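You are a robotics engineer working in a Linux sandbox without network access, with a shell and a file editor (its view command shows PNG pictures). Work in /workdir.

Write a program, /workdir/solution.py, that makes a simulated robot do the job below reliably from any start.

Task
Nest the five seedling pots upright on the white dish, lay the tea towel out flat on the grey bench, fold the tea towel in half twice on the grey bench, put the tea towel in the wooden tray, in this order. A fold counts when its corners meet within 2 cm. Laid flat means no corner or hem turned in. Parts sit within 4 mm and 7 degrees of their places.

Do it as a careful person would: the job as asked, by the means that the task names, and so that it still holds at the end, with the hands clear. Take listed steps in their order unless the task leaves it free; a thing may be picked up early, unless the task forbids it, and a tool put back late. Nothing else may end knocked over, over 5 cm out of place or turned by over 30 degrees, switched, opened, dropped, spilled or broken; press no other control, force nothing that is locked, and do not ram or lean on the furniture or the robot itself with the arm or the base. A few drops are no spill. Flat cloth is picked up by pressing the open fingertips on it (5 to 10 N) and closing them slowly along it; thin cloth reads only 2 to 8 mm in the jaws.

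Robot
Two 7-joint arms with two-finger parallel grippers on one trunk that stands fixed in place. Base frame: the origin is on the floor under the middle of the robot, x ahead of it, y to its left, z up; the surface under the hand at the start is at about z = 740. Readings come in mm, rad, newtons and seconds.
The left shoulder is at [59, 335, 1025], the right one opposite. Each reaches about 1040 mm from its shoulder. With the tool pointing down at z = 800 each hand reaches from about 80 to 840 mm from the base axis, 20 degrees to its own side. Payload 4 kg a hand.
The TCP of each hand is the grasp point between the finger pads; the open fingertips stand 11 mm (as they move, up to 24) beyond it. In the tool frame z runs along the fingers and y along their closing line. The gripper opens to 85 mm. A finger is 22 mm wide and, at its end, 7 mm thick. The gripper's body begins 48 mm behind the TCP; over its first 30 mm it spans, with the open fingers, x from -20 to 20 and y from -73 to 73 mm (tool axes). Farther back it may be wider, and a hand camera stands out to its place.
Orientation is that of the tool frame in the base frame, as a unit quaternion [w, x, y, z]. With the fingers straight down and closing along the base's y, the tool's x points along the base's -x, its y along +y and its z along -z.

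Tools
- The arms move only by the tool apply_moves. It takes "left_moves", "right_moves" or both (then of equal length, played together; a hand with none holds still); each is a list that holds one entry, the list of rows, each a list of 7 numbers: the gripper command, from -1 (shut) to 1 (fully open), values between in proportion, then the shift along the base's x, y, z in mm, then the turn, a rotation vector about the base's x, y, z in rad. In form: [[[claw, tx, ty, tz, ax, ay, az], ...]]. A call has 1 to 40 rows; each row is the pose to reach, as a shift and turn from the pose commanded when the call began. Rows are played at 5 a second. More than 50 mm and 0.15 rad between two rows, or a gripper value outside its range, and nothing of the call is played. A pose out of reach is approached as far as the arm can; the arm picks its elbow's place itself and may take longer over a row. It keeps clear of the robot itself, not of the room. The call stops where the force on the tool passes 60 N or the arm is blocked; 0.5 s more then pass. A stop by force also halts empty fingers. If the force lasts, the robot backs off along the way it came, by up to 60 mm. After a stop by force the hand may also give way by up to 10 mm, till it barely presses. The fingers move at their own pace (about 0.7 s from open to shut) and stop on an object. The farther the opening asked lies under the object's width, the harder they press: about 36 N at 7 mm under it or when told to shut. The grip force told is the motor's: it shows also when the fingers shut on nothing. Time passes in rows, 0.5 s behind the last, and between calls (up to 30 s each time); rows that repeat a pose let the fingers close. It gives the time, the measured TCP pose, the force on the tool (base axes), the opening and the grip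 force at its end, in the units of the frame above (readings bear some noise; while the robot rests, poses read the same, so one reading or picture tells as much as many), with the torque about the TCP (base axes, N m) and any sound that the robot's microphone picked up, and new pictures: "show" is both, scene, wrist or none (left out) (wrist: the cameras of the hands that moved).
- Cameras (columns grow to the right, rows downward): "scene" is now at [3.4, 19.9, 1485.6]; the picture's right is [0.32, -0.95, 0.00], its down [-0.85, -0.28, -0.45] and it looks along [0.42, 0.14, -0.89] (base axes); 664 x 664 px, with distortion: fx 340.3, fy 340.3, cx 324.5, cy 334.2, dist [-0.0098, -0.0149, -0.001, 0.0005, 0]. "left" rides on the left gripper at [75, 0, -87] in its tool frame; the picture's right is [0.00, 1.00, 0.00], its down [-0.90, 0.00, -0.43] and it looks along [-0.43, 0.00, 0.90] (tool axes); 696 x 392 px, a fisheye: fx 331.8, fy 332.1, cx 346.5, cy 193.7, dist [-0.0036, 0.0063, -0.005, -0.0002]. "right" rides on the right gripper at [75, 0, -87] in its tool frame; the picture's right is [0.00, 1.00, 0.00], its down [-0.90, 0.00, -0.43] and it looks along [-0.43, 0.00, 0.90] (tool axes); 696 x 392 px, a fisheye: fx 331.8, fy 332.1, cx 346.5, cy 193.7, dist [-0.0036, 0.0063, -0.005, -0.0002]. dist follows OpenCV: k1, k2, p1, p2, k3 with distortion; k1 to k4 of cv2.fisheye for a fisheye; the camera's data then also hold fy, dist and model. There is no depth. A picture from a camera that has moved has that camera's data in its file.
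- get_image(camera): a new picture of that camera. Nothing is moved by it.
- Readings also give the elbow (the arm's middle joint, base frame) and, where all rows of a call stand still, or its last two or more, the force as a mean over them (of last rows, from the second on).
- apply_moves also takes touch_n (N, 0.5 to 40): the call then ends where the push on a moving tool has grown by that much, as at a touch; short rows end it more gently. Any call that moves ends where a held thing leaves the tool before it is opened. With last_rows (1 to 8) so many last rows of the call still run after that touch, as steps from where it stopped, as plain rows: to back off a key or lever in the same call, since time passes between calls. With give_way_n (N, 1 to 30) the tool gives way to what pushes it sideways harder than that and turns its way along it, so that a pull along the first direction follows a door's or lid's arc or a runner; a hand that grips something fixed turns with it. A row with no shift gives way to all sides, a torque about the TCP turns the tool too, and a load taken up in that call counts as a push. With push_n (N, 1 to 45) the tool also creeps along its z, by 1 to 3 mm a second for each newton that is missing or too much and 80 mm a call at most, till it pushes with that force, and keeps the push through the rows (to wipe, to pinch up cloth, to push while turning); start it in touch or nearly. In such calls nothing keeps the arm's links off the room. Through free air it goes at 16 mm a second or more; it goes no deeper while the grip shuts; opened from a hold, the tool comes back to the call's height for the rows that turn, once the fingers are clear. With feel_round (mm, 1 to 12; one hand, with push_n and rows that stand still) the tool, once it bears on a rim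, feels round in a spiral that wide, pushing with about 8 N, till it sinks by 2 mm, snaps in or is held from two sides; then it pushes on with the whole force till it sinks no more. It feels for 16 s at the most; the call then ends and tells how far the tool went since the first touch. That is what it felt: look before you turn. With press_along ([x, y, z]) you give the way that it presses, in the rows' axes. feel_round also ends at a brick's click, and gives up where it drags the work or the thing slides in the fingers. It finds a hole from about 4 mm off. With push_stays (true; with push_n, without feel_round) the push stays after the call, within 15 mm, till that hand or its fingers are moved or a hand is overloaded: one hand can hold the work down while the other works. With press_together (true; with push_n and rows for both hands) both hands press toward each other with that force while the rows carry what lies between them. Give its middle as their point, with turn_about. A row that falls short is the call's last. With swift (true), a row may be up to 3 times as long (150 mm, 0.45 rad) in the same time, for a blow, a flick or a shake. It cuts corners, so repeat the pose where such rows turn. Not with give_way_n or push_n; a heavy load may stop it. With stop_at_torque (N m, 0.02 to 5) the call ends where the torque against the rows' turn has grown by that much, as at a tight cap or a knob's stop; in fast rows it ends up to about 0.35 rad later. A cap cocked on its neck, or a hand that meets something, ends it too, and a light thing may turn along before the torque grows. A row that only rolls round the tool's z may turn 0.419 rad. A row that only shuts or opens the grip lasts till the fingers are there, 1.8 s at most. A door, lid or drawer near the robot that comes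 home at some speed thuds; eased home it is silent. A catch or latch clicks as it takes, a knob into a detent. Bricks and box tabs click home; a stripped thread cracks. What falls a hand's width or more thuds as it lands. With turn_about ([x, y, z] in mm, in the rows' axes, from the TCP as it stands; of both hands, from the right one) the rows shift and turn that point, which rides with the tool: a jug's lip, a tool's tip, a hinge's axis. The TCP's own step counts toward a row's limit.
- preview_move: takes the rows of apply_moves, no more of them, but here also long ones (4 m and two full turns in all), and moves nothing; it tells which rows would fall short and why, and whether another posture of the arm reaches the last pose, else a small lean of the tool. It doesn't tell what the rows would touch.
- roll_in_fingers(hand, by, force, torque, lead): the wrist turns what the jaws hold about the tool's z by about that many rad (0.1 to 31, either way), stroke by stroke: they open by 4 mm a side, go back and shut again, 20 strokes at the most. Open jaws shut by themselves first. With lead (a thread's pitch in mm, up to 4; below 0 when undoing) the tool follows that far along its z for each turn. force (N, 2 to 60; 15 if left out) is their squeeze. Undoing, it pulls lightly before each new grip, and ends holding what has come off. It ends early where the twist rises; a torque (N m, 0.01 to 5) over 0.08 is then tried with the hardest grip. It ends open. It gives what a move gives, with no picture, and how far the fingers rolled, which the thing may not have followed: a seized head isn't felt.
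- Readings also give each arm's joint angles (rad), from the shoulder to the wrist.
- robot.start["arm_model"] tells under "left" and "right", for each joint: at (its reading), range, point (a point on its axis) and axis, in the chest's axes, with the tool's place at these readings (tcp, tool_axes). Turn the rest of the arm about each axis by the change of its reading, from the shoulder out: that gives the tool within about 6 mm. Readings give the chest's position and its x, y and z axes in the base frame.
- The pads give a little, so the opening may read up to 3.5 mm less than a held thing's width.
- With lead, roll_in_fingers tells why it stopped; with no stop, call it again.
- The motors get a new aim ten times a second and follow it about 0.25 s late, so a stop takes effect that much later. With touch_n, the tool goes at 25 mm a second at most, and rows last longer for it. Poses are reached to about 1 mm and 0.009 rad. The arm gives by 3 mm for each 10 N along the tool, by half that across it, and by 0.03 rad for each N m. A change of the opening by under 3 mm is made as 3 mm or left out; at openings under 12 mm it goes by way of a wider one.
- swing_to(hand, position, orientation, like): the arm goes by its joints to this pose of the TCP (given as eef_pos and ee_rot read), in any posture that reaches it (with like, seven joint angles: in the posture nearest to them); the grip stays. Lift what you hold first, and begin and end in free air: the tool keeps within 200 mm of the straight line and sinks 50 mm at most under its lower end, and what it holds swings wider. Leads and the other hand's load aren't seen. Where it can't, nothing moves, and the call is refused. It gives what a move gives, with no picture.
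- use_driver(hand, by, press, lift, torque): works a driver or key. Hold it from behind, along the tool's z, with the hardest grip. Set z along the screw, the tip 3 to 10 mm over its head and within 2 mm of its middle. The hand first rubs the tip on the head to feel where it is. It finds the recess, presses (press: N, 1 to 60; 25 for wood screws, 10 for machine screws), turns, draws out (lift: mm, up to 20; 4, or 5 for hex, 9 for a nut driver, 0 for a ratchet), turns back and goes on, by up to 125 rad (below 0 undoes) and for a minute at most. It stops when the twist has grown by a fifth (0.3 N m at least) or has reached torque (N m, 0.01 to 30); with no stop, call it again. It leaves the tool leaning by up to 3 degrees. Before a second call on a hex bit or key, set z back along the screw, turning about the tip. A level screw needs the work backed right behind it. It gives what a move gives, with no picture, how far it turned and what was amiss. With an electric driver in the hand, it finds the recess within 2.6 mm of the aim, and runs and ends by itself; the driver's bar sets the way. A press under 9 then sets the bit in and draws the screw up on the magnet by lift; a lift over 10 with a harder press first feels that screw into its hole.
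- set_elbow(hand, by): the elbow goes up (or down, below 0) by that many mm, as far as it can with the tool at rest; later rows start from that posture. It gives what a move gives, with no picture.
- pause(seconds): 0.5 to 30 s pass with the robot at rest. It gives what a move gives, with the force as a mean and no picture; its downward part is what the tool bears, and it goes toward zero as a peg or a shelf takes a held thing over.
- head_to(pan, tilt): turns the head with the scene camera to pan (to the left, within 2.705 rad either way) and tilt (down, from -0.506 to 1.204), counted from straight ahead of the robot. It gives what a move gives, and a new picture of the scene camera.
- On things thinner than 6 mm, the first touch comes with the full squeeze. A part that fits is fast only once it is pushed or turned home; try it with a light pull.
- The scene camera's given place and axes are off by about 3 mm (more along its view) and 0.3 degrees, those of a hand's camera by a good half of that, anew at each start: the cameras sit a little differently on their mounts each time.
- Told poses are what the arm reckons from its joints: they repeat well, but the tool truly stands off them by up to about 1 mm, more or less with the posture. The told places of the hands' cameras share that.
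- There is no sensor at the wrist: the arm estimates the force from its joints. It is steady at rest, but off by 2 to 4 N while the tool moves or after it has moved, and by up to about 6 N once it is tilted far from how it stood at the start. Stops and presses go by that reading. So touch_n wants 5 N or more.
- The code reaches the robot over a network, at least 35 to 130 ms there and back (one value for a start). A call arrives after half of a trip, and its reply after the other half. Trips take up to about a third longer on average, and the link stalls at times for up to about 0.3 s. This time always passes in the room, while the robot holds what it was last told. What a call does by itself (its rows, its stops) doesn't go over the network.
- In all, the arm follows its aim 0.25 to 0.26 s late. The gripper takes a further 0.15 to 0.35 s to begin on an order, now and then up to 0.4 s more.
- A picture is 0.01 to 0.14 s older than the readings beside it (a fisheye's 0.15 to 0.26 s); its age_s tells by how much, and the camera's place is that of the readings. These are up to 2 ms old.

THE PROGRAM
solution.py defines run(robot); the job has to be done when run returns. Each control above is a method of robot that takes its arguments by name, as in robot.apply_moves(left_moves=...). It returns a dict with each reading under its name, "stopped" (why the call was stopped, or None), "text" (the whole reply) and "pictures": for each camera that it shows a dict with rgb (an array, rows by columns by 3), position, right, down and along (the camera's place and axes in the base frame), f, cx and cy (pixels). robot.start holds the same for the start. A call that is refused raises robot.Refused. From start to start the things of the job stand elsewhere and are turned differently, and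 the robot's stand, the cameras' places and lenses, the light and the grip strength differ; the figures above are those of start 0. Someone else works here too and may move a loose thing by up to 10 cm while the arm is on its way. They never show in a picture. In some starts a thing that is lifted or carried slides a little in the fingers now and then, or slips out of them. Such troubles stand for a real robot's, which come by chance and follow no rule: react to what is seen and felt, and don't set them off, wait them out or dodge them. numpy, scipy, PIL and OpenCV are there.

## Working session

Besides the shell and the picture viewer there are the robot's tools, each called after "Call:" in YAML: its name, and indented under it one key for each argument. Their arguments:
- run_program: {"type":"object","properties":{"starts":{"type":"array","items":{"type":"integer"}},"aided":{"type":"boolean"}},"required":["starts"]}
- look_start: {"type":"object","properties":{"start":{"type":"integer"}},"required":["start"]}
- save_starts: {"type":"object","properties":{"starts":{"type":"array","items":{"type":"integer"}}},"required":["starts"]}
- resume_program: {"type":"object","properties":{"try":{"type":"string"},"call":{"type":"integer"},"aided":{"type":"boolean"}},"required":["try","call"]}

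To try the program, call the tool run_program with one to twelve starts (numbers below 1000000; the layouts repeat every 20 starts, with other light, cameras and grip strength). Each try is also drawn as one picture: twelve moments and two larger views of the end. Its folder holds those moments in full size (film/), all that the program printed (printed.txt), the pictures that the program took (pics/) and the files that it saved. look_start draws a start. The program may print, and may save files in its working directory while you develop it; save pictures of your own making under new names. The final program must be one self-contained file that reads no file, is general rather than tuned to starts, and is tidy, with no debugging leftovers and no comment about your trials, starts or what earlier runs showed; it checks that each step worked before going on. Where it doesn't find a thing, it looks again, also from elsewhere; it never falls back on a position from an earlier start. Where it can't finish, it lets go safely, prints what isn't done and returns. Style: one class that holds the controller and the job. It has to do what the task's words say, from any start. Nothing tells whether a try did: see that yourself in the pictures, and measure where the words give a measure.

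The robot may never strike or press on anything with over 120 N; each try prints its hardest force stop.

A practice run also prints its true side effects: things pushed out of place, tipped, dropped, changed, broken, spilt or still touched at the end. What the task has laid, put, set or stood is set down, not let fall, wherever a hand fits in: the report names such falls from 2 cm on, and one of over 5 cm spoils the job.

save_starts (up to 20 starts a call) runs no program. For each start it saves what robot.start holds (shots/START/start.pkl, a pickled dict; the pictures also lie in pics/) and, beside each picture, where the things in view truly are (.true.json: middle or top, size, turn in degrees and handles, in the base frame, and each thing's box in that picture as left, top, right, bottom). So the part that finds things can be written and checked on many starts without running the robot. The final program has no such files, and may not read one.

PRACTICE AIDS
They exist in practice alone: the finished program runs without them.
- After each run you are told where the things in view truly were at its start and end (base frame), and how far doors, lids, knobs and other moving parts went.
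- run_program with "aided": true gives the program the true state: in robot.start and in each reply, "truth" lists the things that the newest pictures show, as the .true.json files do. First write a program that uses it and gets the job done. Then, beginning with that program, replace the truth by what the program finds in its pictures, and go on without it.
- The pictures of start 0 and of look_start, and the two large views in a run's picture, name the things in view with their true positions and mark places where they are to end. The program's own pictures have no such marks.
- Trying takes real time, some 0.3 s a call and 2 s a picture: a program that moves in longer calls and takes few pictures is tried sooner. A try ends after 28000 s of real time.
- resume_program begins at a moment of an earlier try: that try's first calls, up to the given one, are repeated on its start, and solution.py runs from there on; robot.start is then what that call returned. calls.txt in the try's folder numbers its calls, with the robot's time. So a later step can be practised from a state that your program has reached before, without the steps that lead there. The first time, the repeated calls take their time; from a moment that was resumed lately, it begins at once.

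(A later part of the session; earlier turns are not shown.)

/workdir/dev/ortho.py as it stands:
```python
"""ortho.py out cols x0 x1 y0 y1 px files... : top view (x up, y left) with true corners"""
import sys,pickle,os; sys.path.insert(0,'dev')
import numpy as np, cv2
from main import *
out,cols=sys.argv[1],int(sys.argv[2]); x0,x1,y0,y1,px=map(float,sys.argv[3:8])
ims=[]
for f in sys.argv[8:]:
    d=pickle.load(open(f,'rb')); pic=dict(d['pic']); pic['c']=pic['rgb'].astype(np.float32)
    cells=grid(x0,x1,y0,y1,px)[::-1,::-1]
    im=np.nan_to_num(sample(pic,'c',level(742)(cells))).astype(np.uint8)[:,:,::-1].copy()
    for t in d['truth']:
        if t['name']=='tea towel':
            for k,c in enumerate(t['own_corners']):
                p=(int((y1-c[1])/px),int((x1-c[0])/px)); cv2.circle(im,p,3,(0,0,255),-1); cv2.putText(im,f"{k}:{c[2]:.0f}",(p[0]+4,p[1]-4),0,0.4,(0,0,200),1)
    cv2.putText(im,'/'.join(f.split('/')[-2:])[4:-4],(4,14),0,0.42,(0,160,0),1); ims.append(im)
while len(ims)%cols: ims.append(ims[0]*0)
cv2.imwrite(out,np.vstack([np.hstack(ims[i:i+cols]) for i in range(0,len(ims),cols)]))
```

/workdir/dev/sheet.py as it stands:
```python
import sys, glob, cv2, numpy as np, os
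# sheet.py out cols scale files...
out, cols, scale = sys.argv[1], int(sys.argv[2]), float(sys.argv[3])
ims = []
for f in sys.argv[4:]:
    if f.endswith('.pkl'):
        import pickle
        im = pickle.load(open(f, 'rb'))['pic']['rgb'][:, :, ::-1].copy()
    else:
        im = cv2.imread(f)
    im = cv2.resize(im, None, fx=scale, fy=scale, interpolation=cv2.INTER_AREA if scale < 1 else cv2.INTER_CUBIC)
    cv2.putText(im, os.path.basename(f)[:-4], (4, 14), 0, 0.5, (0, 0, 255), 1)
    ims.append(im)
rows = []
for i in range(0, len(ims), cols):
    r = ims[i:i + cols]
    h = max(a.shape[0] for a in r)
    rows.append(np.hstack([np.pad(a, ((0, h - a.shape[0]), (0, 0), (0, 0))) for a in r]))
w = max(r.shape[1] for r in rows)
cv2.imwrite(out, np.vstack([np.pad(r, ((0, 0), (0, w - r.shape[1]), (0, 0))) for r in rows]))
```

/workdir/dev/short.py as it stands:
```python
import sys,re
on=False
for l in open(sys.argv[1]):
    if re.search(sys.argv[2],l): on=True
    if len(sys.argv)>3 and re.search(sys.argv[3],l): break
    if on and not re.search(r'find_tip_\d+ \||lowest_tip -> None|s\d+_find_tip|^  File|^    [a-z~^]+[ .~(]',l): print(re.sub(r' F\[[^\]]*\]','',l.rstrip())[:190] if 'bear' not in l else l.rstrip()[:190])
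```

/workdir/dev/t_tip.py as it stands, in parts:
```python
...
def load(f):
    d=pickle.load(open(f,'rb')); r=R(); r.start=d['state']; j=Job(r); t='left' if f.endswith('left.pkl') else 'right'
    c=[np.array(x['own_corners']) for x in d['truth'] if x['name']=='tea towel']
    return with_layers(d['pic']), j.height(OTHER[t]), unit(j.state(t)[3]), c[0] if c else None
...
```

```bash
cd /workdir; for r in runs/019_start{0,10,4,19,2,3,12,13,9}; do echo "#### $r"; python dev/short.py $r/log.txt '^RES1' '== survey_quarter' | grep -E "RES1|bear|shut|_scene" | grep -v "_right " | cut -c1-175;  grep -E "survey_half.*right" $r/log.txt | tail -1| cut -c1-150; done
```

```text
#### runs/019_start0
RES1 settle 0 white True (-1.0+6.0j, 1.0+1.0j) top (533.0+59.0j, 535.0+403.0j) pinch off 0.25
226s/675 bear_down_655 | l 505.1+228.7j z740.9 F[-0.8, 1.0, 7.0] gap 40.3 gf 2 | r 315.2+230.6j z741.1 F[-0.9, -1.6, 6.1] gap 40.3 gf 1
228s/678 bear_down_655 | l 505.2+228.8j z740.7 F[-1.6, 0.7, 10.8] gap 40.9 gf 2 | r 315.5+231.4j z740.8 F[-1.8, -2.7, 10.5] gap 40.3 gf 1
233s/743 shut_662 | l 506.2+227.5j z743.0 gap 3.2 gf 10 | r 318.1+230.6j z742.7 gap 2.0 gf 36
    s042_shut_1242_left [[538, 71, 741], [537, 78, 749], [538, 382, 742], [535, 392, 741]] open 0.47
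    s044_fold_again_984_scene [[470, 196, 741], [528, 261, 768], [533, 290, 778], [409, 366, 741]] open 0.17
    s045_fold_again_986_scene [[444, 257, 741], [527, 353, 759], [534, 398, 771], [399, 393, 741]] open 0.15
    s046_fold_again_988_scene [[453, 244, 741], [526, 284, 741], [538, 278, 741], [347, 390, 741]] open 0.34
    s041_survey_half_948_right [[534, 53, 741], [533, 59, 749], [535, 403, 742], [534, 402, 741]] open 0.51
#### runs/019_start10
RES1 settle 1 white True (2.0+5.0j, 0.0+5.0j) top (536.0+62.0j, 532.0+406.0j) pinch off 0.00
231s/688 bear_down_655 | l 505.6+231.8j z741.5 F[-1.3, 0.5, 7.0] gap 40.3 gf 1 | r 315.3+231.9j z741.5 F[-1.8, -1.9, 7.0] gap 40.9 gf 1
232s/692 bear_down_655 | l 505.6+231.7j z741.3 F[-2.2, 1.1, 10.1] gap 40.3 gf 2 | r 315.3+232.0j z741.5 F[-2.0, -2.3, 9.5] gap 40.9 gf 1
238s/868 shut_662 | l 506.4+232.2j z743.1 gap 3.1 gf 8 | r 317.8+233.0j z743.2 gap 3.1 gf 6
    s043_shut_1242_left [[529, 64, 741], [534, 81, 745], [535, 386, 746], [534, 390, 746]] open 0.46
    s045_fold_again_984_scene [[468, 196, 741], [531, 262, 767], [531, 286, 782], [386, 381, 750]] open 0.16
    s046_fold_again_986_scene [[404, 239, 743], [526, 362, 756], [529, 391, 773], [367, 424, 751]] open 0.15
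    s047_fold_again_988_scene [[396, 207, 741], [534, 282, 741], [533, 282, 743], [369, 393, 750]] open 0.33
    s042_survey_half_948_right [[534, 57, 741], [536, 62, 745], [532, 406, 744], [532, 401, 742]] open 0.51
#### runs/019_start4
RES1 settle 1 white False (3.0+1.0j, 1.0+4.0j) top (534.0+58.0j, 533.0+405.0j) pinch off -0.25
352s/1316 bear_down_655 | l 505.0+229.5j z739.8 F[-1.6, -1.4, 9.6] gap 46.8 gf 1 | r 315.5+228.6j z740.4 F[-2.1, -0.4, 3.6] gap 46.0 gf 1
353s/1323 bear_down_655 | l 505.0+229.4j z739.8 F[-1.6, -1.2, 9.7] gap 46.8 gf 1 | r 316.1+229.6j z740.0 F[-2.1, -2.5, 10.1] gap 46.8 gf 2
359s/1361 shut_662 | l 505.5+230.5j z742.8 gap 2.3 gf 23 | r 318.0+231.5j z742.8 gap 3.6 gf 4
    s063_shut_1242_left [[536, 386, 741], [533, 393, 741], [527, 64, 741], [533, 79, 742]] open 0.46
    s065_fold_again_984_scene [[535, 286, 781], [436, 363, 741], [474, 185, 742], [528, 260, 768]] open 0.17
    s066_fold_again_986_scene [[534, 394, 772], [424, 397, 741], [418, 228, 741], [525, 358, 757]] open 0.17
    s067_fold_again_988_scene [[534, 283, 741], [388, 386, 741], [411, 190, 741], [527, 284, 741]] open 0.31
    s062_survey_half_948_right [[533, 405, 742], [532, 401, 741], [531, 57, 741], [534, 58, 742]] open 0.51
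#### runs/019_start19
RES1 settle 1 white False (3.0+1.0j, 2.0+5.0j) top (534.0+62.0j, 534.0+408.0j) pinch off -0.50
371s/1362 bear_down_655 | l 505.9+231.6j z740.7 F[-0.6, -0.5, 5.7] gap 46.1 gf 0 | r 315.6+230.9j z740.1 F[-1.4, -0.2, 6.2] gap 46.1 gf 0
372s/1366 bear_down_655 | l 505.9+231.4j z740.5 F[-2.4, -0.3, 11.2] gap 46.1 gf 1 | r 315.7+231.3j z739.9 F[-2.0, -1.4, 10.4] gap 46.3 gf 2
377s/1391 shut_662 | l 507.0+231.0j z743.0 gap 4.1 gf 8 | r 317.3+233.1j z742.6 gap 3.2 gf 17
    s061_shut_1242_left [[537, 389, 745], [533, 396, 741], [527, 69, 741], [533, 82, 742]] open 0.47
    s063_fold_again_984_scene [[536, 290, 773], [440, 362, 741], [493, 233, 741], [521, 275, 767]] open 0.14
    s064_fold_again_986_scene [[536, 387, 764], [428, 403, 741], [459, 288, 762], [516, 361, 758]] open 0.11
    s065_fold_again_988_scene [[532, 287, 741], [445, 355, 741], [454, 219, 741], [505, 282, 742]] open 0.29
    s060_survey_half_948_right [[534, 408, 745], [532, 403, 741], [531, 61, 741], [534, 62, 742]] open 0.5
#### runs/019_start2
RES1 settle 0 white True (3.0+10.0j, 0.0+10.0j) top (535.0+61.0j, 534.0+408.0j) pinch off -2.00
241s/668 bear_down_655 | l 505.7+227.8j z740.6 F[-0.2, 0.3, 5.2] gap 46.1 gf 0 | r 314.9+229.5j z740.2 F[0.3, -2.0, 6.4] gap 46.1 gf 0
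242s/671 bear_down_655 | l 505.7+227.7j z740.2 F[-0.9, 0.9, 11.1] gap 46.4 gf 1 | r 315.0+229.8j z740.1 F[-0.4, -2.9, 10.2] gap 46.1 gf 1
246s/683 shut_662 | l 506.8+226.8j z743.4 gap 4.8 gf 22 | r 316.5+231.5j z742.8 gap 7.1 gf 24
    s042_shut_1242_left [[530, 69, 741], [532, 83, 743], [544, 380, 742], [539, 383, 741]] open 0.45
    s044_fold_again_984_scene [[519, 278, 765], [519, 257, 781], [550, 289, 803], [536, 278, 772]] open 0.08
    s045_fold_again_986_scene [[523, 384, 755], [524, 362, 774], [552, 394, 797], [536, 383, 762]] open 0.08
    s046_fold_again_988_scene [[516, 285, 741], [521, 262, 741], [552, 254, 741], [537, 285, 741]] open 0.26
    s041_survey_half_948_right [[532, 51, 741], [535, 61, 744], [534, 408, 742], [534, 398, 741]] open 0.51
#### runs/019_start3
RES1 settle 1 white True (2.0+9.0j, 2.0+6.0j) top (535.0+62.0j, 535.0+406.0j) pinch off -0.75
238s/661 bear_down_655 | l 505.4+230.0j z741.0 F[-2.4, 0.5, 6.9] gap 40.8 gf 0 | r 316.1+230.9j z741.1 F[-1.1, -3.2, 6.9] gap 40.8 gf 1
239s/666 bear_down_655 | l 505.3+230.0j z740.8 F[-2.2, 0.9, 10.9] gap 40.8 gf 2 | r 316.1+231.0j z741.0 F[-1.9, -3.7, 10.4] gap 40.8 gf 2
245s/683 shut_662 | l 505.1+229.0j z742.9 gap 3.1 gf 11 | r 317.7+231.0j z742.9 gap 2.9 gf 7
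    s043_shut_1242_left [[539, 75, 741], [541, 91, 746], [541, 379, 741], [537, 384, 741]] open 0.44
    s045_fold_again_984_scene [[535, 274, 760], [530, 250, 772], [536, 296, 779], [535, 277, 767]] open 0.09
    s046_fold_again_986_scene [[533, 384, 749], [528, 353, 761], [535, 400, 769], [534, 386, 757]] open 0.08
    s047_fold_again_988_scene [[531, 288, 741], [534, 264, 741], [539, 279, 743], [538, 286, 741]] open 0.24
    s042_survey_half_948_right [[533, 53, 741], [535, 62, 746], [535, 406, 742], [533, 400, 741]] open 0.5
#### runs/019_start12
RES1 settle 0 white True (6.0+3.0j, 14.0+5.0j) top (537.0+67.0j, 526.0+412.0j) pinch off -0.50
256s/952 bear_down_655 | l 505.3+236.5j z741.9 F[-1.9, -0.4, 10.4] gap 40.4 gf 1 | r 315.3+232.8j z741.1 F[-2.9, -0.4, 7.1] gap 41.2 gf 1
262s/974 shut_662 | l 506.2+236.0j z743.7 gap 4.3 gf 4 | r 317.9+232.8j z742.7 gap 5.2 gf 3
    s046_shut_1242_left [[537, 82, 741], [542, 87, 744], [536, 393, 741], [522, 394, 741]] open 0.45
    s048_fold_again_984_scene [[536, 287, 764], [535, 260, 771], [534, 298, 774], [531, 288, 769]] open 0.08
    s049_fold_again_986_scene [[537, 400, 755], [535, 377, 759], [535, 405, 765], [532, 401, 761]] open 0.08
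    s050_fold_again_988_scene [[539, 292, 741], [536, 279, 741], [536, 289, 748], [532, 290, 743]] open 0.25
    s045_survey_half_948_right [[531, 64, 741], [537, 67, 744], [526, 412, 741], [512, 407, 741]] open 0.51
#### runs/019_start13
RES1 settle 0 white False (<0.0, 1.0-1.0j) top (536.0+59.0j, 534.0+405.0j) pinch off -0.75
279s/1020 bear_down_655 | l 505.5+231.6j z740.7 F[-1.7, 1.9, 9.2] gap 46.0 gf 1 | r 315.2+230.3j z740.4 F[-0.6, -1.2, 5.9] gap 46.0 gf 1
280s/1025 bear_down_655 | l 505.5+231.5j z740.7 F[-2.2, 1.9, 11.0] gap 46.4 gf 1 | r 315.3+230.9j z740.1 F[-1.1, -2.4, 10.3] gap 46.8 gf 2
282s/1038 shut_662 | l 506.6+231.7j z743.1 gap 6.1 gf 21 | r 316.5+232.7j z742.9 gap 4.0 gf 30
    s055_shut_1242_left [[535, 75, 742], [533, 75, 741], [536, 385, 741], [537, 384, 742]] open 0.45
    s057_fold_again_984_scene [[533, 269, 766], [532, 270, 765], [527, 271, 765], [533, 301, 780]] open 0.06
    s058_fold_again_986_scene [[531, 377, 755], [531, 379, 755], [525, 381, 756], [534, 403, 772]] open 0.07
    s059_fold_again_988_scene [[538, 274, 741], [535, 281, 741], [533, 284, 742], [539, 276, 745]] open 0.25
    s054_survey_half_948_right [[536, 59, 742], [535, 59, 741], [533, 406, 741], [534, 405, 743]] open 0.51
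#### runs/019_start9
RES1 settle 0 white True (0.0+2.0j, 2.0+6.0j) top (533.0+57.0j, 535.0+404.0j) pinch off 2.50
352s/1196 bear_down_655 | l 505.1+231.0j z740.3 F[-2.9, 3.0, 8.2] gap 46.4 gf 0 | r 314.9+230.1j z740.7 F[-1.4, -1.3, 3.3] gap 46.4 gf 0
353s/1200 bear_down_655 | l 505.1+230.9j z740.2 F[-2.1, 3.0, 9.6] gap 46.4 gf 2 | r 315.3+230.9j z740.6 F[-2.1, -1.8, 9.6] gap 46.4 gf 1
358s/1219 shut_662 | l 506.3+230.4j z743.0 gap 4.3 gf 12 | r 316.7+232.1j z743.4 gap 4.1 gf 35
    s049_shut_1242_left [[533, 75, 741], [533, 77, 746], [540, 384, 742], [536, 380, 741]] open 0.45
    s051_fold_again_984_scene [[529, 282, 765], [529, 255, 768], [537, 290, 772], [531, 282, 771]] open 0.06
    s052_fold_again_986_scene [[529, 388, 755], [529, 367, 757], [537, 393, 763], [531, 387, 762]] open 0.06
    s053_fold_again_988_scene [[535, 282, 743], [534, 274, 741], [537, 285, 744], [533, 284, 743]] open 0.24
    s048_survey_half_948_right [[533, 55, 741], [533, 57, 746], [535, 404, 742], [533, 398, 741]] open 0.51
```

```bash
cd /workdir; grep -h "EXP2" runs/01[78]_start*/log.txt; echo; grep -l "fold_again" runs/016*/log.txt; grep -hE "EXP|RES" runs/016*/log.txt | cut -c1-200; sed -n 1,60p dev/x4.py | cut -c1-170; python dev/sheet.py viz/s.png 3 0.62 runs/019_start{0,10,4,19,2,3,12,13,9}/s0[456]*shut*left.pkl
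```

```text
EXP2 39 52 d 7.87 gaps 11.5 5.3 moved (33.0, 30.0, -5.00, -4.00)
EXP2 39 49 d -4.03 gaps 7.6 7.9 moved (32.0, 36.0, -4.00, -4.00)
EXP2 45 59 d 8.87 gaps 10.5 10.7 moved (44.0, 35.0, -1.00, -1.00)
EXP2 39 50 d -5.38 gaps 7.7 5.5 moved (34.0, 31.0, -14.0, -3.00)
EXP2 45 66 d 19.8 gaps 4.1 6.5 moved (52.0, 33.0, -5.00, -5.00)
EXP2 39 47 d 1.01 gaps 6.0 5.5 moved (29.0, 23.0, -6.00, -6.00)
EXP2 39 51 d 5.90 gaps 7.7 4.8 moved (38.0, 32.0, -6.00, -6.00)
EXP2 45 56 d -4.96 gaps 3.5 7.2 moved (36.0, 39.0, -5.00, -5.00)

runs/016_start0/log.txt
runs/016_start10/log.txt
runs/016_start11/log.txt
runs/016_start12/log.txt
runs/016_start13/log.txt
runs/016_start14/log.txt
runs/016_start15/log.txt
runs/016_start2/log.txt
runs/016_start3/log.txt
runs/016_start4/log.txt
runs/016_start8/log.txt
runs/016_start9/log.txt
EXP2 0 (1, 75, 6, 8) gaps 4.1 3.5 width top, bottom (343.0, 328.0) gather (64.9, 29.6) moved (19.0, 37.0, -28.0, -11.0)
EXP2 1 (1, 60, 6, 6) gaps 8.7 3.5 width top, bottom (326.0, 345.1) gather (46.0, 43.9) moved (23.0, 24.0, -22.0, -21.0)
EXP2 2 (0, 60, 9, 6) gaps 9.3 10.4 width top, bottom (322.0, 343.1) gather (37.8, 38.6) moved (18.0, 18.0, -20.0, -21.0)
EXP4 0 ('edge', 80, 7, 0.04, 1) crease 405.0+263.0j 404.5+276.3j gaps 14.8 11.6 moved (-6.00, -7.00, -5.00, -6.00)
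RES4 0 ('edge', 80, 7, 0.04, 1) before (-5.8-31.0j, 2.2-5.0j, 5.2+28.0j, -1.8+8.0j) after (4.5-20.2j, 14.5+12.8j, -24.5-10.2j, 5.5+17.8j)
EXP4 1 ('top', 80, 6, 0, 0) crease 407.4+225.0j 406.9+235.2j gaps 8.7 6.7 moved (28.0, 32.0, -1.00, 32.0)
RES4 1 ('top', 80, 6, 0, 0) before (4.5-20.2j, 14.5+12.8j, -24.5-10.2j, 5.5+17.8j) after (-1.8-11.5j, 8.2+23.5j, -15.8-40.5j, 9.2+28.5j)
EXP4 2 ('edge', 80, 12, 0.02, 1) crease 413.9+203.8j 414.9+228.8j gaps 7.5 4.3 moved (-2.00, -3.00, -3.00, -2.00)
RES4 2 ('edge', 80, 12, 0.02, 1) before (-1.8-11.5j, 8.2+23.5j, -15.8-40.5j, 9.2+28.5j) after (-0.5-11.8j, -2.5+24.2j, 5.5-41.8j, -2.5+29.2j)
EXP2 0 (1, 75, 6, 8) gaps 10.5 8.1 width top, bottom (346.0, 342.0) gather (77.9, 53.9) moved (-28.0, -30.0, 48.0, 26.0)
EXP2 1 (1, 75, 11, 8) gaps 4.3 3.7 width top, bottom (313.4, 334.0) gather (62.8, 60.9) moved (-28.0, -31.0, 32.0, 33.0)
EXP2 2 (1, 75, 6, 8) gaps 4.0 3.1 width top, bottom (308.3, 331.0) gather (55.6, 54.0) moved (-24.0, -28.0, 28.0, 30.0)
EXP4 0 ('edge', 80, 7, 0.04, 1) crease 398.9+244.4j 397.0+258.8j gaps 9.3 7.1 moved (-3.00, -6.00, -3.00, -4.00)
RES4 0 ('edge', 80, 7, 0.04, 1) before (-22.5-17.8j, -0.5+51.2j, 20.5-6.8j, 2.5-26.8j) after (-16.0-30.0j, -9.0+69.0j, 21.0-9.0j, 4.0-30.0j)
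EXP4 1 ('edge', 80, 7, 0.04, 0) crease 400.8+225.3j 400.1+230.0j gaps 12.1 5.9 moved (31.0, 30.0, 31.0, 30.0)
RES4 1 ('edge', 80, 7, 0.04, 0) before (-16.0-30.0j, -9.0+69.0j, 21.0-9.0j, 4.0-30.0j) after (-17.5-26.2j, -3.5+63.8j, 18.5-9.2j, 2.5-28.2j)
EXP4 2 ('edge', 80, 7, 0.04, 1) crease 405.9+197.8j 404.5+216.2j gaps 9.9 5.9 moved (-5.00, -10.0, -9.00, -8.00)
RES4 2 ('edge', 80, 7, 0.04, 1) before (-17.5-26.2j, -3.5+63.8j, 18.5-9.2j, 2.5-28.2j) after (-12.2-21.8j, -11.2+48.2j, 17.8-2.8j, 5.8-23.8j)
EXP2 0 (0, 75, 6, 8) gaps 4.9 4.5 width top, bottom (345.0, 341.0) gather (88.9, 84.8) moved (-52.0, -52.0, 37.0, 33.0)
EXP2 1 (0, 60, 9, 6) gaps 11.9 4.5 width top, bottom (302.1, 301.2) gather (9.13, 7.16) moved (12.0, 10.0, 19.0, 19.0)
EXP2 2 (0, 75, 6, 8) gaps 3.8 10.1 width top, bottom (323.0, 324.0) gather (49.0, 40.8) moved (-13.0, -23.0, 26.0, 28.0)
EXP4 0 ('edge', 60, 7, 0.05, 1) crease 408.5+277.5j 408.5+280.2j gaps 6.6 7.3 moved (-3.00, -4.00, -4.00, -4.00)
RES4 0 ('edge', 60, 7, 0.05, 1) before (-10.8-18.2j, 4.2+38.8j, 6.2-12.2j, 0.2-8.2j) after (-6.8-22.8j, -1.8+32.2j, 6.2-6.8j, 2.2-2.8j)
EXP4 1 ('edge', 80, 12, 0.02, 1) crease 409.7+268.2j 409.7+268.8j gaps 16.1 8.0 moved (3.00, 3.00, 2.00, 2.00)
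RES4 1 ('edge', 80, 12, 0.02, 1) before (-6.8-22.8j, -1.8+32.2j, 6.2-6.8j, 2.2-2.8j) after (-8.2-21.8j, -2.2+31.2j, 6.8-6.8j, 3.8-2.8j)
EXP4 2 ('edge', 60, 7, 0.05, 1) crease 407.7+242.1j 407.2+252.0j gaps 13.3 7.3 moved (-6.00, -5.00, -6.00, -6.00)
RES4 2 ('edge', 60, 7, 0.05, 1) before (-8.2-21.8j, -2.2+31.2j, 6.8-6.8j, 3.8-2.8j) after (-16.8-16.0j, 11.2+30.0j, 4.2-9.0j, 1.2-5.0j)
EXP2 0 (0, 60, 9, 6) gaps 11.9 2.3 width top, bottom (344.0, 345.0) gather (49.9, 45.9) moved (23.0, 23.0, -27.0, -23.0)
EXP2 1 (0, 75, 6, 8) gaps 12.5 4.1 width top, bottom (335.0, 341.0) gather (55.0, 55.0) moved (28.0, 28.0, -27.0, -27.0)
EXP2 2 (0, 60, 9, 6) gaps 11.9 9.9 width top, bottom (307.0, 314.0) gather (19.0, 20.0) moved (-1.00, -2.00, -21.0, -21.0)
EXP4 0 ('edge', 80, 12, 0.02, 1) crease 407.6+237.0j 407.7+249.1j gaps 4.1 7.5 moved (-10.0, -2.00, 1.00, 4.00)
RES4 0 ('edge', 80, 12, 0.02, 1) before (9.5-27.2j, 74.5-52.2j, 83.5+14.8j, -167.5+64.8j) after (-5.5-33.2j, 93.5-42.2j, 103.5+28.8j, -191.5+46.8j)
EXP4 1 ('edge', 60, 7, 0.05, 1) crease 406.9+206.6j 406.6+220.4j gaps 7.5 4.1 moved (-3.00, -3.00, -4.00, 0.00)
RES4 1 ('edge', 60, 7, 0.05, 1) before (-5.5-33.2j, 93.5-42.2j, 103.5+28.8j, -191.5+46.8j) after (-8.2-34.0j, 108.8-20.0j, 108.8+72.0j, -209.2-18.0j)
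EXP4 2 ('edge', 80, 12, 0.02, 1) crease 408.1+195.1j 407.5+208.6j gaps 14.5 7.2 moved (8.00, -9.00, -13.0, -18.0)
RES4 2 ('edge', 80, 12, 0.02, 1) before (-8.2-34.0j, 108.8-20.0j, 108.8+72.0j, -209.2-18.0j) after (-106.2+59.0j, 138.8-85.0j, 172.8-2.0j, -205.2+28.0j)
EXP2 0 (0, 75, 6, 8) gaps 12.1 3.6 width top, bottom (346.0, 344.0) gather (59.0, 55.0) moved (27.0, 28.0, -31.0, -28.0)
EXP2 1 (1, 75, 11, 8) gaps 4.1 4.1 width top, bottom (336.0, 339.1) gather (59.9, 54.9) moved (26.0, 26.0, -34.0, -29.0)
EXP2 2 (1, 75, 6, 1) gaps 4.8 4.4 width top, bottom (331.2, 339.1) gather (57.8, 54.9) moved (26.0, 26.0, -32.0, -29.0)
EXP4 0 ('edge', 60, 7, 0.05, 1) crease 409.2+288.0j 409.2+289.5j gaps 12.8 13.3 moved (-8.00, -7.00, -7.00, -9.00)
RES4 0 ('edge', 60, 7, 0.05, 1) before (-8.0-38.2j, 1.0-23.2j, 9.0+33.8j, -2.0+27.8j) after (-2.0+3.0j, 1.0-30.0j, 6.0+16.0j, -5.0+11.0j)
EXP4 1 ('edge', 80, 7, 0.04, 0) crease 409.1+266.0j 408.9+263.6j gaps 11.6 8.3 moved (18.0, 30.0, 33.0, 32.0)
RES4 1 ('edge', 80, 7, 0.04, 0) before (-2.0+3.0j, 1.0-30.0j, 6.0+16.0j, -5.0+11.0j) after (-1.5-7.5j, 3.5-22.5j, 2.5+14.5j, -4.5+15.5j)
EXP4 2 ('edge', 48, 7, 0.07, 1) crease 409.7+247.3j 409.4+244.5j gaps 8.0 13.6 moved (-3.00, -3.00, -4.00, -4.00)
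RES4 2 ('edge', 48, 7, 0.07, 1) before (-1.5-7.5j, 3.5-22.5j, 2.5+14.5j, -4.5+15.5j) after (12.2-26.5j, 11.2-11.5j, -10.8+20.5j, -12.8+17.5j)
    def corners(self):
        return self.own[:, 0] + 1j * self.own[:, 1]

    def resumed(self, name, args):
        self.park("right")
        middle, white = args
        corner, axis = self.view_fold("left", middle, 1, BENCH + 4, WIDTH, white)
        hem = corner + axis * 1j * WIDTH / 2
        for gap, push, rows, inset, off in [(60, 9, 1, 22, 0), (60, 9, 14, 22, 0), (80, 9, 1, 22, 0), (80, 9, 19, 22, 0),
                                            (80, 5, 19, 22, 0), (80, 16, 19, 22, 0), (60, 9, 14, 8, 0), (60, 9, 14, 22, 8)]:
            at = hem + axis * (-inset + 1j * off)
            self.press({"left": (at, np.angle(axis), 0)}, gap, push, layers=2)
            self.look("left")
            c0 = self.corners()
            self.move({"left": [pose(gap=g) for g in np.linspace(gap, 0, rows + 1)[1:]]}, push_n=push, hold=3 * (rows > 1))
            self.look("left")
            c1 = self.corners()
            log("EXP", gap, push, rows, inset, off, "gap", self.opening("left"), "moved", rnd(np.round(c1 - c0)),
                "gather", rnd([abs(c0[a] - c0[b]) - abs(c1[a] - c1[b]) for a, b in ((0, 3), (1, 2))]))
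            self.move({"left": [pose(gap=g) for g in np.linspace(0, min(gap + 5, 85), 5)[1:]]}, push_n=6, hold=3)
            self.travel({"left": [pose(z=790)]})
```

```bash
cd /workdir; grep -h "EXP" runs/015*/log.txt | cut -c1-200; sed -n 1,45p dev/x5.py | cut -c1-190
```

```text
EXP 60 9 1 22 0 gap 2.0 moved (-1.0-1.0j, 3.0+18.0j, 2.0+34.0j, 2.0+15.0j) gather (-2.10, -1.46)
EXP 60 9 14 22 0 gap 2.9 moved (0.0+0.0j, 2.0+14.0j, 0.0+22.0j, -3.0+11.0j) gather (2.92, 0.14)
EXP 80 9 1 22 0 gap 2.9 moved (0.0+0.0j, -1.0+19.0j, -2.0+27.0j, -5.0+14.0j) gather (4.22, -1.30)
EXP 80 9 19 22 0 gap 2.9 moved (0.0+0.0j, 4.0+18.0j, -1.0+31.0j, -4.0+12.0j) gather (2.76, 0.00)
EXP 80 5 19 22 0 gap 4.9 moved (<-90.0, 4.0+26.0j, 0.0+11.0j, -2.0+9.0j) gather (0.49, 9.65)
EXP 80 16 19 22 0 gap 4.9 moved (0.0+0.0j, -4.0+33.0j, -3.0+21.0j, 1.0+13.0j) gather (-3.33, 4.36)
EXP 60 9 14 8 0 gap 4.3 moved (0.0+0.0j, 1.0+20.0j, 5.0+4.0j, 3.0+4.0j) gather (-3.68, 4.28)
EXP 60 9 14 22 8 gap 4.9 moved (0.0+0.0j, -1.0+18.0j, 2.0+4.0j, -1.0+7.0j) gather (-0.27, 4.09)
    F2 = [(1, 75, 6, 8), (0, 75, 6, 8), (1, 60, 6, 6), (1, 75, 11, 8), (0, 60, 9, 6), (1, 75, 6, 1)]
    ST = [("edge", 80, 7, 0.04, 1), ("edge", 60, 7, 0.05, 1), ("top", 80, 6, 0, 0), ("edge", 80, 7, 0.04, 0),
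          ("edge", 80, 12, 0.02, 1), ("edge", 48, 7, 0.07, 1)]
    ORDER = [0, 2, 3, 4, 8, 9, 10, 11, 12, 13, 14, 15, 17, 19, 1, 5, 6, 7, 16, 18]
    index = property(lambda s: s.ORDER.index(s.layout))
    OFF1 = property(lambda s: (0, -4, 4)[s.index % 3])
    STEPS1 = property(lambda s: (1, 5)[s.index // 3 % 2])
    restarts = 0

    def corners(self, camera):
        self.look(camera)
        return self.own[:, 0] + 1j * self.own[:, 1]

    def carry_pairs(self, pairs, **k):
        Job.carry_pairs(self, pairs, **k)
        if k.get("hold"):
            self.look("scene")

    def let_go(self):
        log("== let_go", traceback.format_exc().splitlines()[-1])
        self.restarts += 1
        Job.let_go(self)
        if self.restarts >= 3 or self.now["time_s"] > 520:
            raise RuntimeError("enough")

    def fold_again(self, middle, white):
        log("== fold_again")
        self.park("right")
        corner, axis = self.view_fold("left", middle, 1, BENCH + 4, WIDTH, white)
        centre = corner + axis * (-LENGTH / 4 + 3 + 1j * WIDTH / 2)
        half, first = 97, self.own[:, 0] + 1j * self.own[:, 1]
        c0 = first
        for cycle in range(3):
            seq, gap, push, steps = v = self.F2[(self.index + 2 * cycle + self.index // 6 * cycle) % 6]
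            at = centre + 1j * (c0 - first).mean().imag
            spots = self.line_up(at, half, axis)
            for group in (("right",), ("left",)) if seq else (HANDS,):
                self.pinch({hand: spots[hand] for hand in group}, gap, push, steps, layers=2)
            c1 = self.corners("left")
            width = lambda c: np.array([abs(c[0] - c[3]), abs(c[1] - c[2])])[::-1 if white else 1]
            log("EXP2", cycle, v, "gaps", self.opening("left"), self.opening("right"), "width top, bottom", rnd(width(c0)),
                "gather", rnd(width(c0) - width(c1)), "moved", rnd((c1 - c0).imag))
            if cycle < 2:
                self.move({hand: [pose(gap=g) for g in (14, 25, 36, 47, 57, 66, 73, 79, 85)] for hand in HANDS}, push_n=7)
                self.travel({hand: [pose(z=800)] for hand in HANDS})
```

View /workdir/viz/s.png

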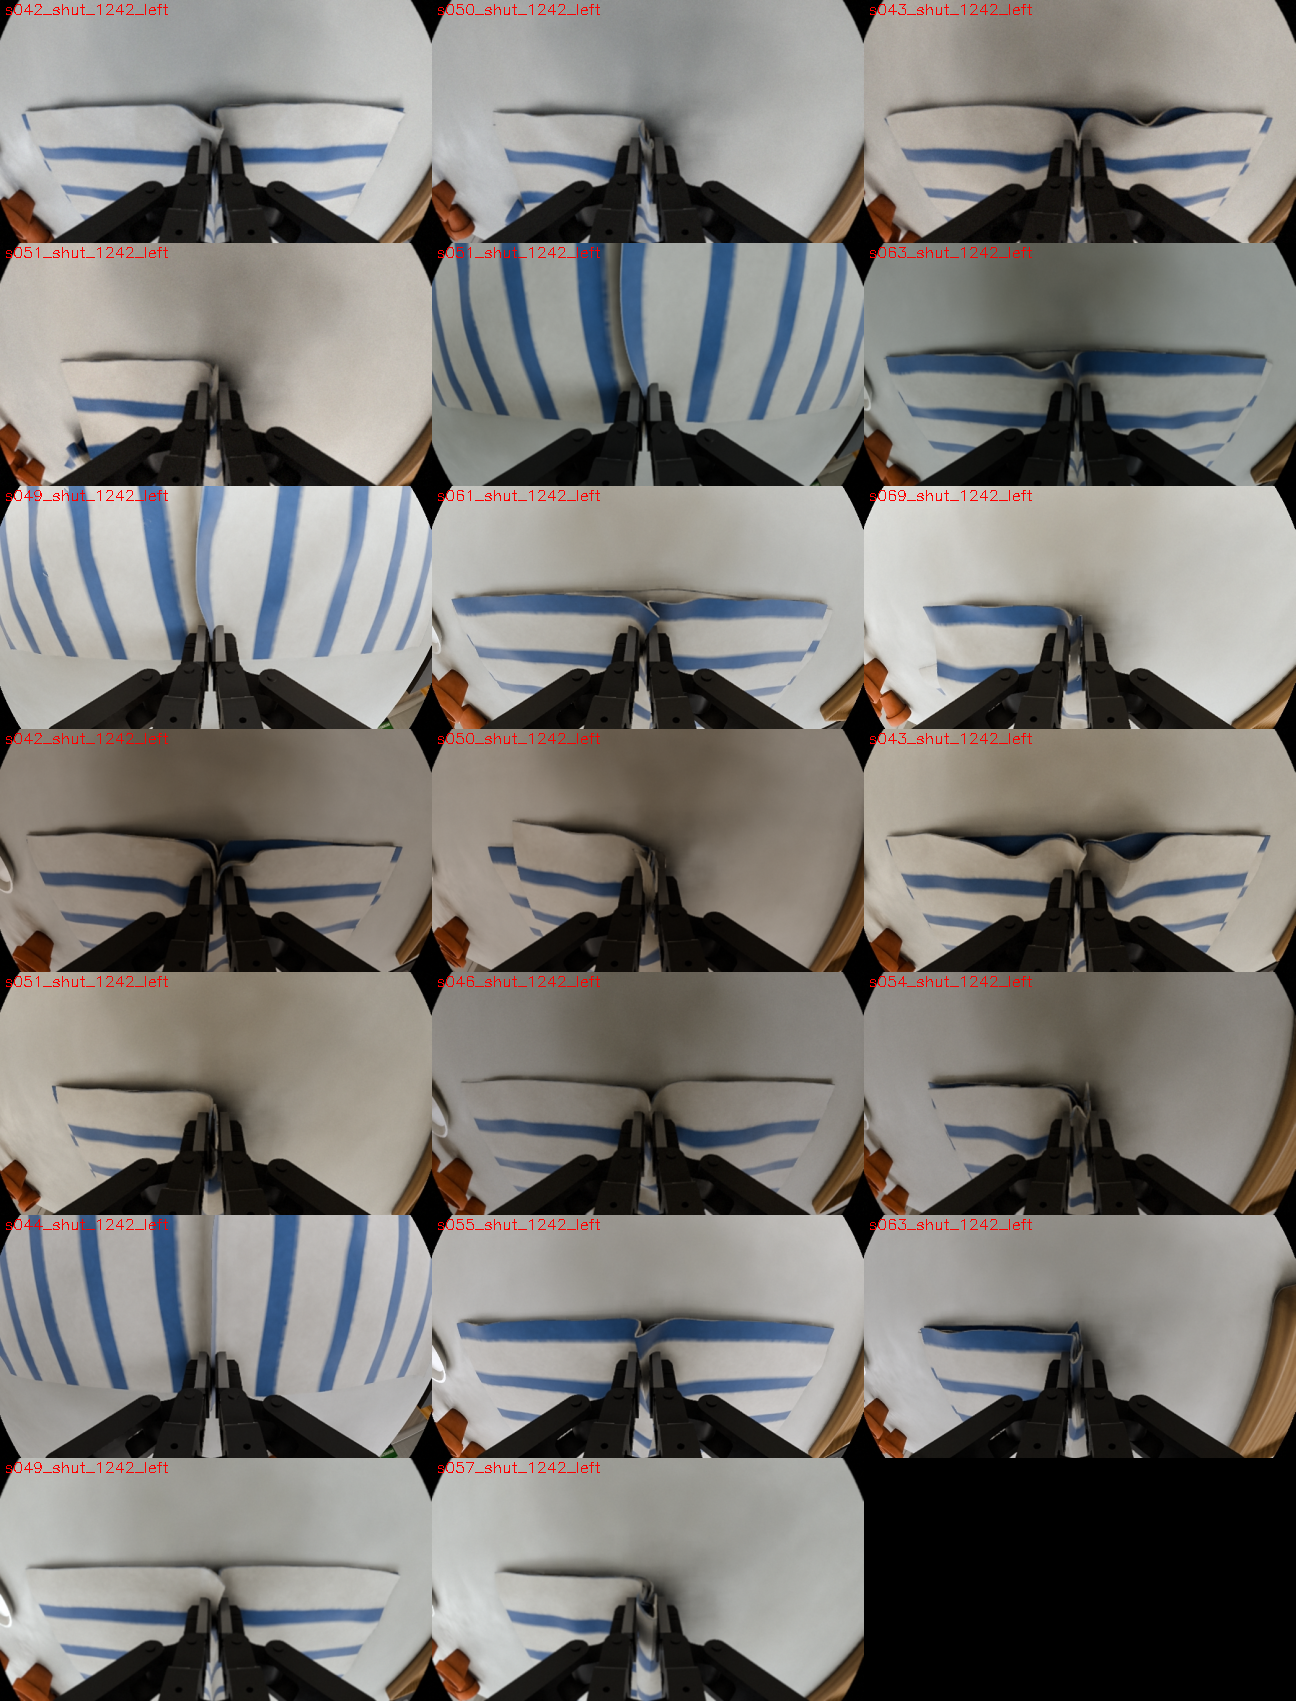

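```bash
cd /workdir; python - <<'E'
import pickle,cv2,numpy as np,glob
F=['0/s042','10/s043','4/s063','19/s061','2/s042','3/s043','12/s046','13/s055','9/s049']
ims=[]
for f in F:
    d=pickle.load(open(glob.glob(f'runs/019_start{f}*')[0],'rb'))
    im=d['pic']['rgb'][125:285,196:496,::-1].astype(np.float32)
    im=np.clip(im*230/np.percentile(im,98),0,255).astype(np.uint8)
    im=cv2.resize(im,None,fx=2,fy=2,interpolation=cv2.INTER_CUBIC); cv2.putText(im,f,(4,16),0,0.6,(0,0,255),2); ims.append(im)
cv2.imwrite('viz/s.png',np.vstack([np.hstack(ims[i:i+3]) for i in (0,3,6)]))
E
```

```text
(no output)
```

View /workdir/viz/s.png

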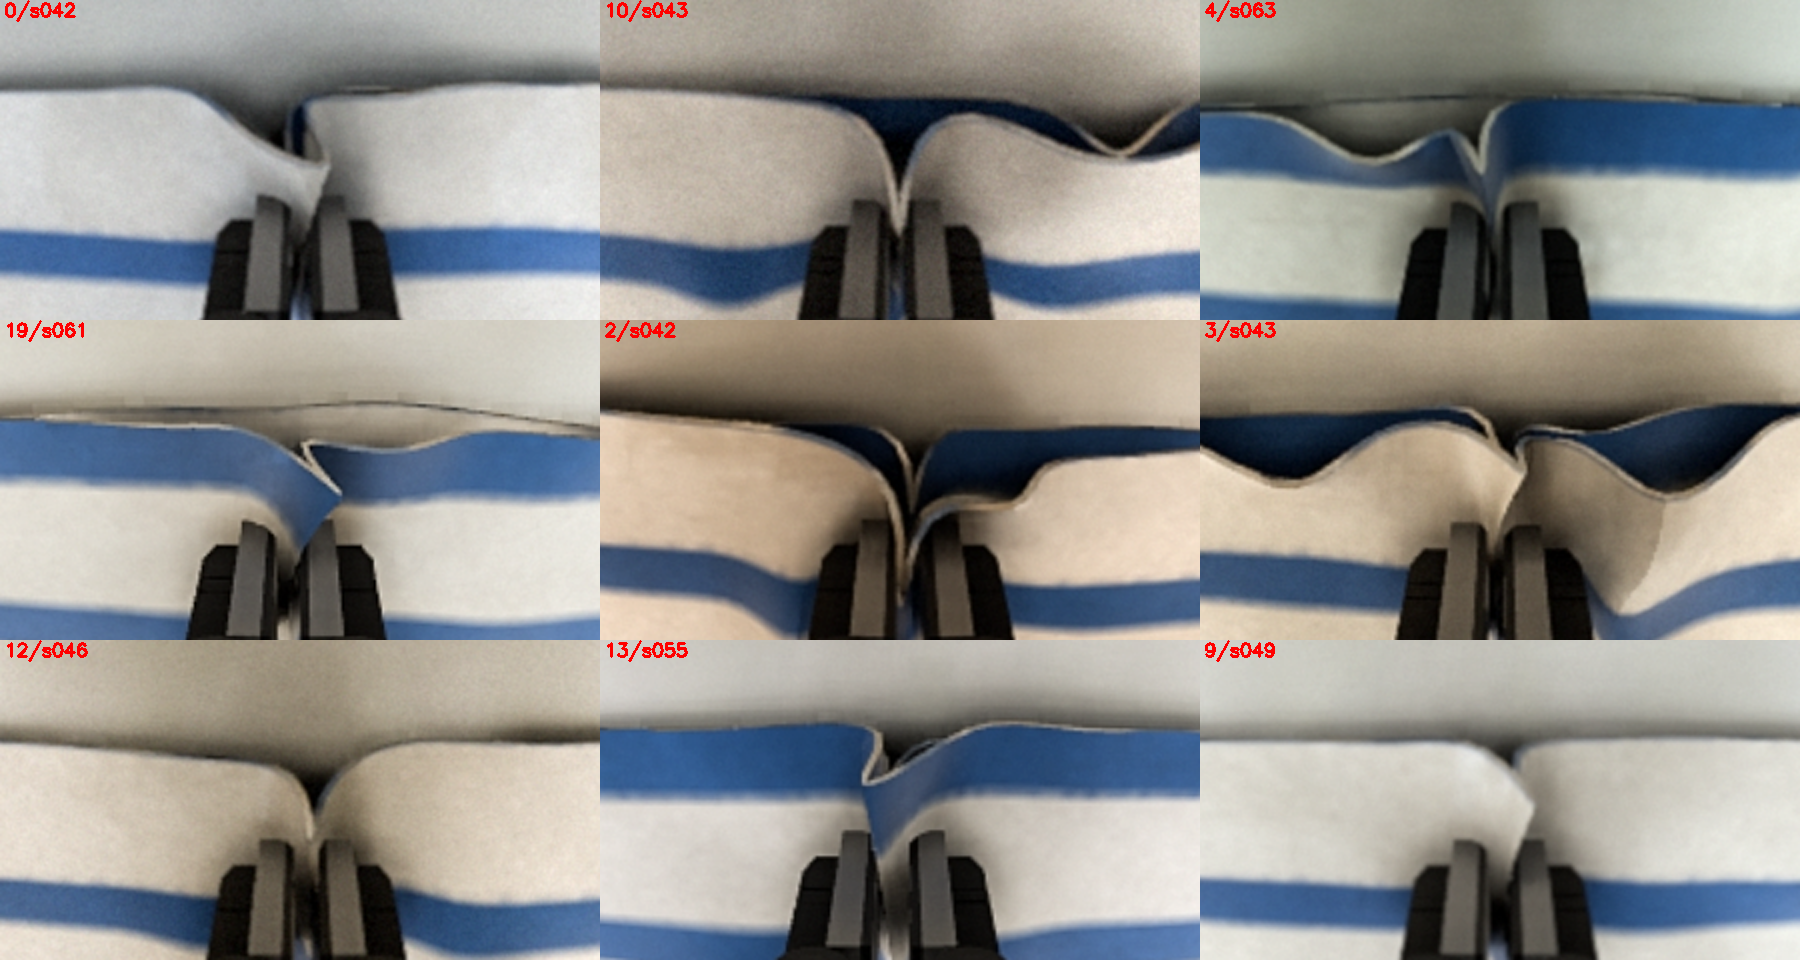

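```bash
cd /workdir; python dev/both.py viz/a.png 6 150 800 2.0 'find_hems' runs/019_start{8,9,15}; python dev/both.py viz/b.png 6 150 800 2.0 'smooth' runs/019_start{8,9,15}; python - <<'E'
import cv2,numpy as np
a,b=cv2.imread('/workdir/viz/a.png'),cv2.imread('/workdir/viz/b.png')
cv2.imwrite('/workdir/viz/a.png',np.vstack([b,a]))
E
ls runs/019_start{11,15,19}/*view_peaks*; python dev/ortho.py viz/b.png 4 220 760 -80 520 1.7 runs/019_start{11,15,19}/*view_peaks*; python dev/short.py runs/019_start8/log.txt '== spread' '== let_go' | tail -22 | cut -c1-200;  python dev/short.py runs/019_start4/log.txt '== grab' '== let_go' | tail -7 | cut -c1-200
```

```text
6
6
runs/019_start11/s024_view_peaks_778_left.pkl
runs/019_start11/s025_view_peaks_778_left.pkl
runs/019_start11/s042_view_peaks_778_left.pkl
runs/019_start11/s043_view_peaks_778_left.pkl
runs/019_start15/s025_view_peaks_778_left.pkl
runs/019_start15/s026_view_peaks_778_left.pkl
runs/019_start15/s052_view_peaks_778_left.pkl
runs/019_start19/s024_view_peaks_778_left.pkl
runs/019_start19/s025_view_peaks_778_left.pkl
runs/019_start19/s042_view_peaks_778_left.pkl
174s/547 spread_830 | l 730.8+446.0j z1288.6 gap 2.4 gf 43 | r 729.1+178.9j z1289.6 gap 1.9 gf 42
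182s/574 spread_832 | l 235.2+445.6j z795.3 gap 2.4 gf 43 | r 235.3+178.5j z794.4 gap 1.9 gf 43
183s/578 spread_832 | l 205.9+444.9j z765.5 gap 2.4 gf 42 | r 207.1+178.2j z766.1 gap 1.9 gf 43
185s/584 spread_833 | l 206.4+445.1j z765.8 gap 60.0 gf 0 | r 206.7+178.5j z766.3 gap 60.0 gf 0
187s/587 spread_834 | l 195.8+445.3j z849.9 gap 60.0 gf 0 | r 196.7+178.4j z849.6 gap 60.0 gf 0
== smooth() after call 102
190s/596 slide_840 | l 326.3+417.3j z749.4 gap 0.0 gf 35 | r 325.8+206.6j z748.8 gap 0.0 gf 35
192s/599 bear_down_655 | l 326.4+417.1j z743.5 F[-0.9, -0.4, 0.5] gap 0.0 gf 35 | r 325.9+206.6j z740.1 F[0.6, 1.4, 1.3] gap 0.0 gf 34
193s/603 bear_down_655 | l 326.4+417.0j z741.0 F[-0.7, -1.0, 5.6] gap 0.0 gf 35 | r 325.9+206.6j z739.9 F[-0.3, 0.4, 6.3] gap 0.0 gf 35
196s/613 slide_843 | l 207.4+418.7j z745.4 gap 0.0 gf 35 | r 209.0+207.8j z739.8 gap 0.0 gf 34
198s/618 slide_844 | l 207.6+418.5j z800.2 gap 0.0 gf 35 | r 206.0+206.1j z796.5 gap 0.0 gf 34
202s/629 view_sides_849 | l 490.0+446.6j z899.5 gap 85.1 gf 0 | r 490.8+177.3j z899.8 gap 85.1 gf 0
    s031_view_sides_850_left [[137, 190, 770], [573, 201, 745], [518, 519, 741], [161, 448, 721]] open 0.69
    s032_view_sides_850_right [[137, 190, 770], [573, 201, 745], [518, 519, 741], [161, 448, 721]] open 0.69
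      find_stripes -> (475.5+524.2j, <-167.7, 1.00)
      find_corner -> (481.9+525.6j, <-167.7, False, True)
      find_stripes -> (530.6+192.2j, <-175.7, 1.00)
      find_corner -> (573.2+195.4j, <-175.7, True, True)
207s/643 slide_840 | l 477.7+481.8j z749.3 gap 0.0 gf 31 | r 478.6+306.6j z750.1 gap 0.0 gf 33
209s/646 bear_down_655 | l 478.1+482.0j z745.6 F[0.8, -0.5, 1.9] gap 0.0 gf 31 | r 482.5+308.2j z746.0 F[-0.1, 0.7, 4.4] gap 0.0 gf 33
210s/649 bear_down_655 | l 478.0+482.0j z742.4 F[0.8, 0.8, 1.6] gap 0.0 gf 31 | r 482.9+308.7j z746.0 F[-0.3, 0.2, 5.5] gap 0.0 gf 33
211s/652 bear_down_655 | l 478.3+481.8j z741.3 F[0.5, 0.3, 6.4] gap 0.0 gf 31 | r 483.0+308.7j z745.7 F[-0.7, 0.0, 6.6] gap 0.0 gf 33
== take_lowest(left) after call 17
42s/83 hoist_704 | l 540.0-0.3j z1610.6 gap 5.2 gf 23
      lowest_tip -> (520.1, 37.0, 937.5)
69s/208 take_lowest_736 | r 526.5+58.0j z958.4 gap 85.3 gf 0
72s/217 take_lowest_737 | r 526.2+57.7j z958.5 gap 1.3 gf 23
75s/229 take_lowest_739 | l 539.9+1.4j z1224.6 gap 5.2 gf 22 STOP stopped in row 13 (left hand): the force on the tool changed by as much as was asked; the
76s/232 take_lowest_741 | l 540.0+0.3j z1210.5 gap 5.2 gf 23 | r 526.2+57.1j z960.4 gap 0.8 gf 23
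```

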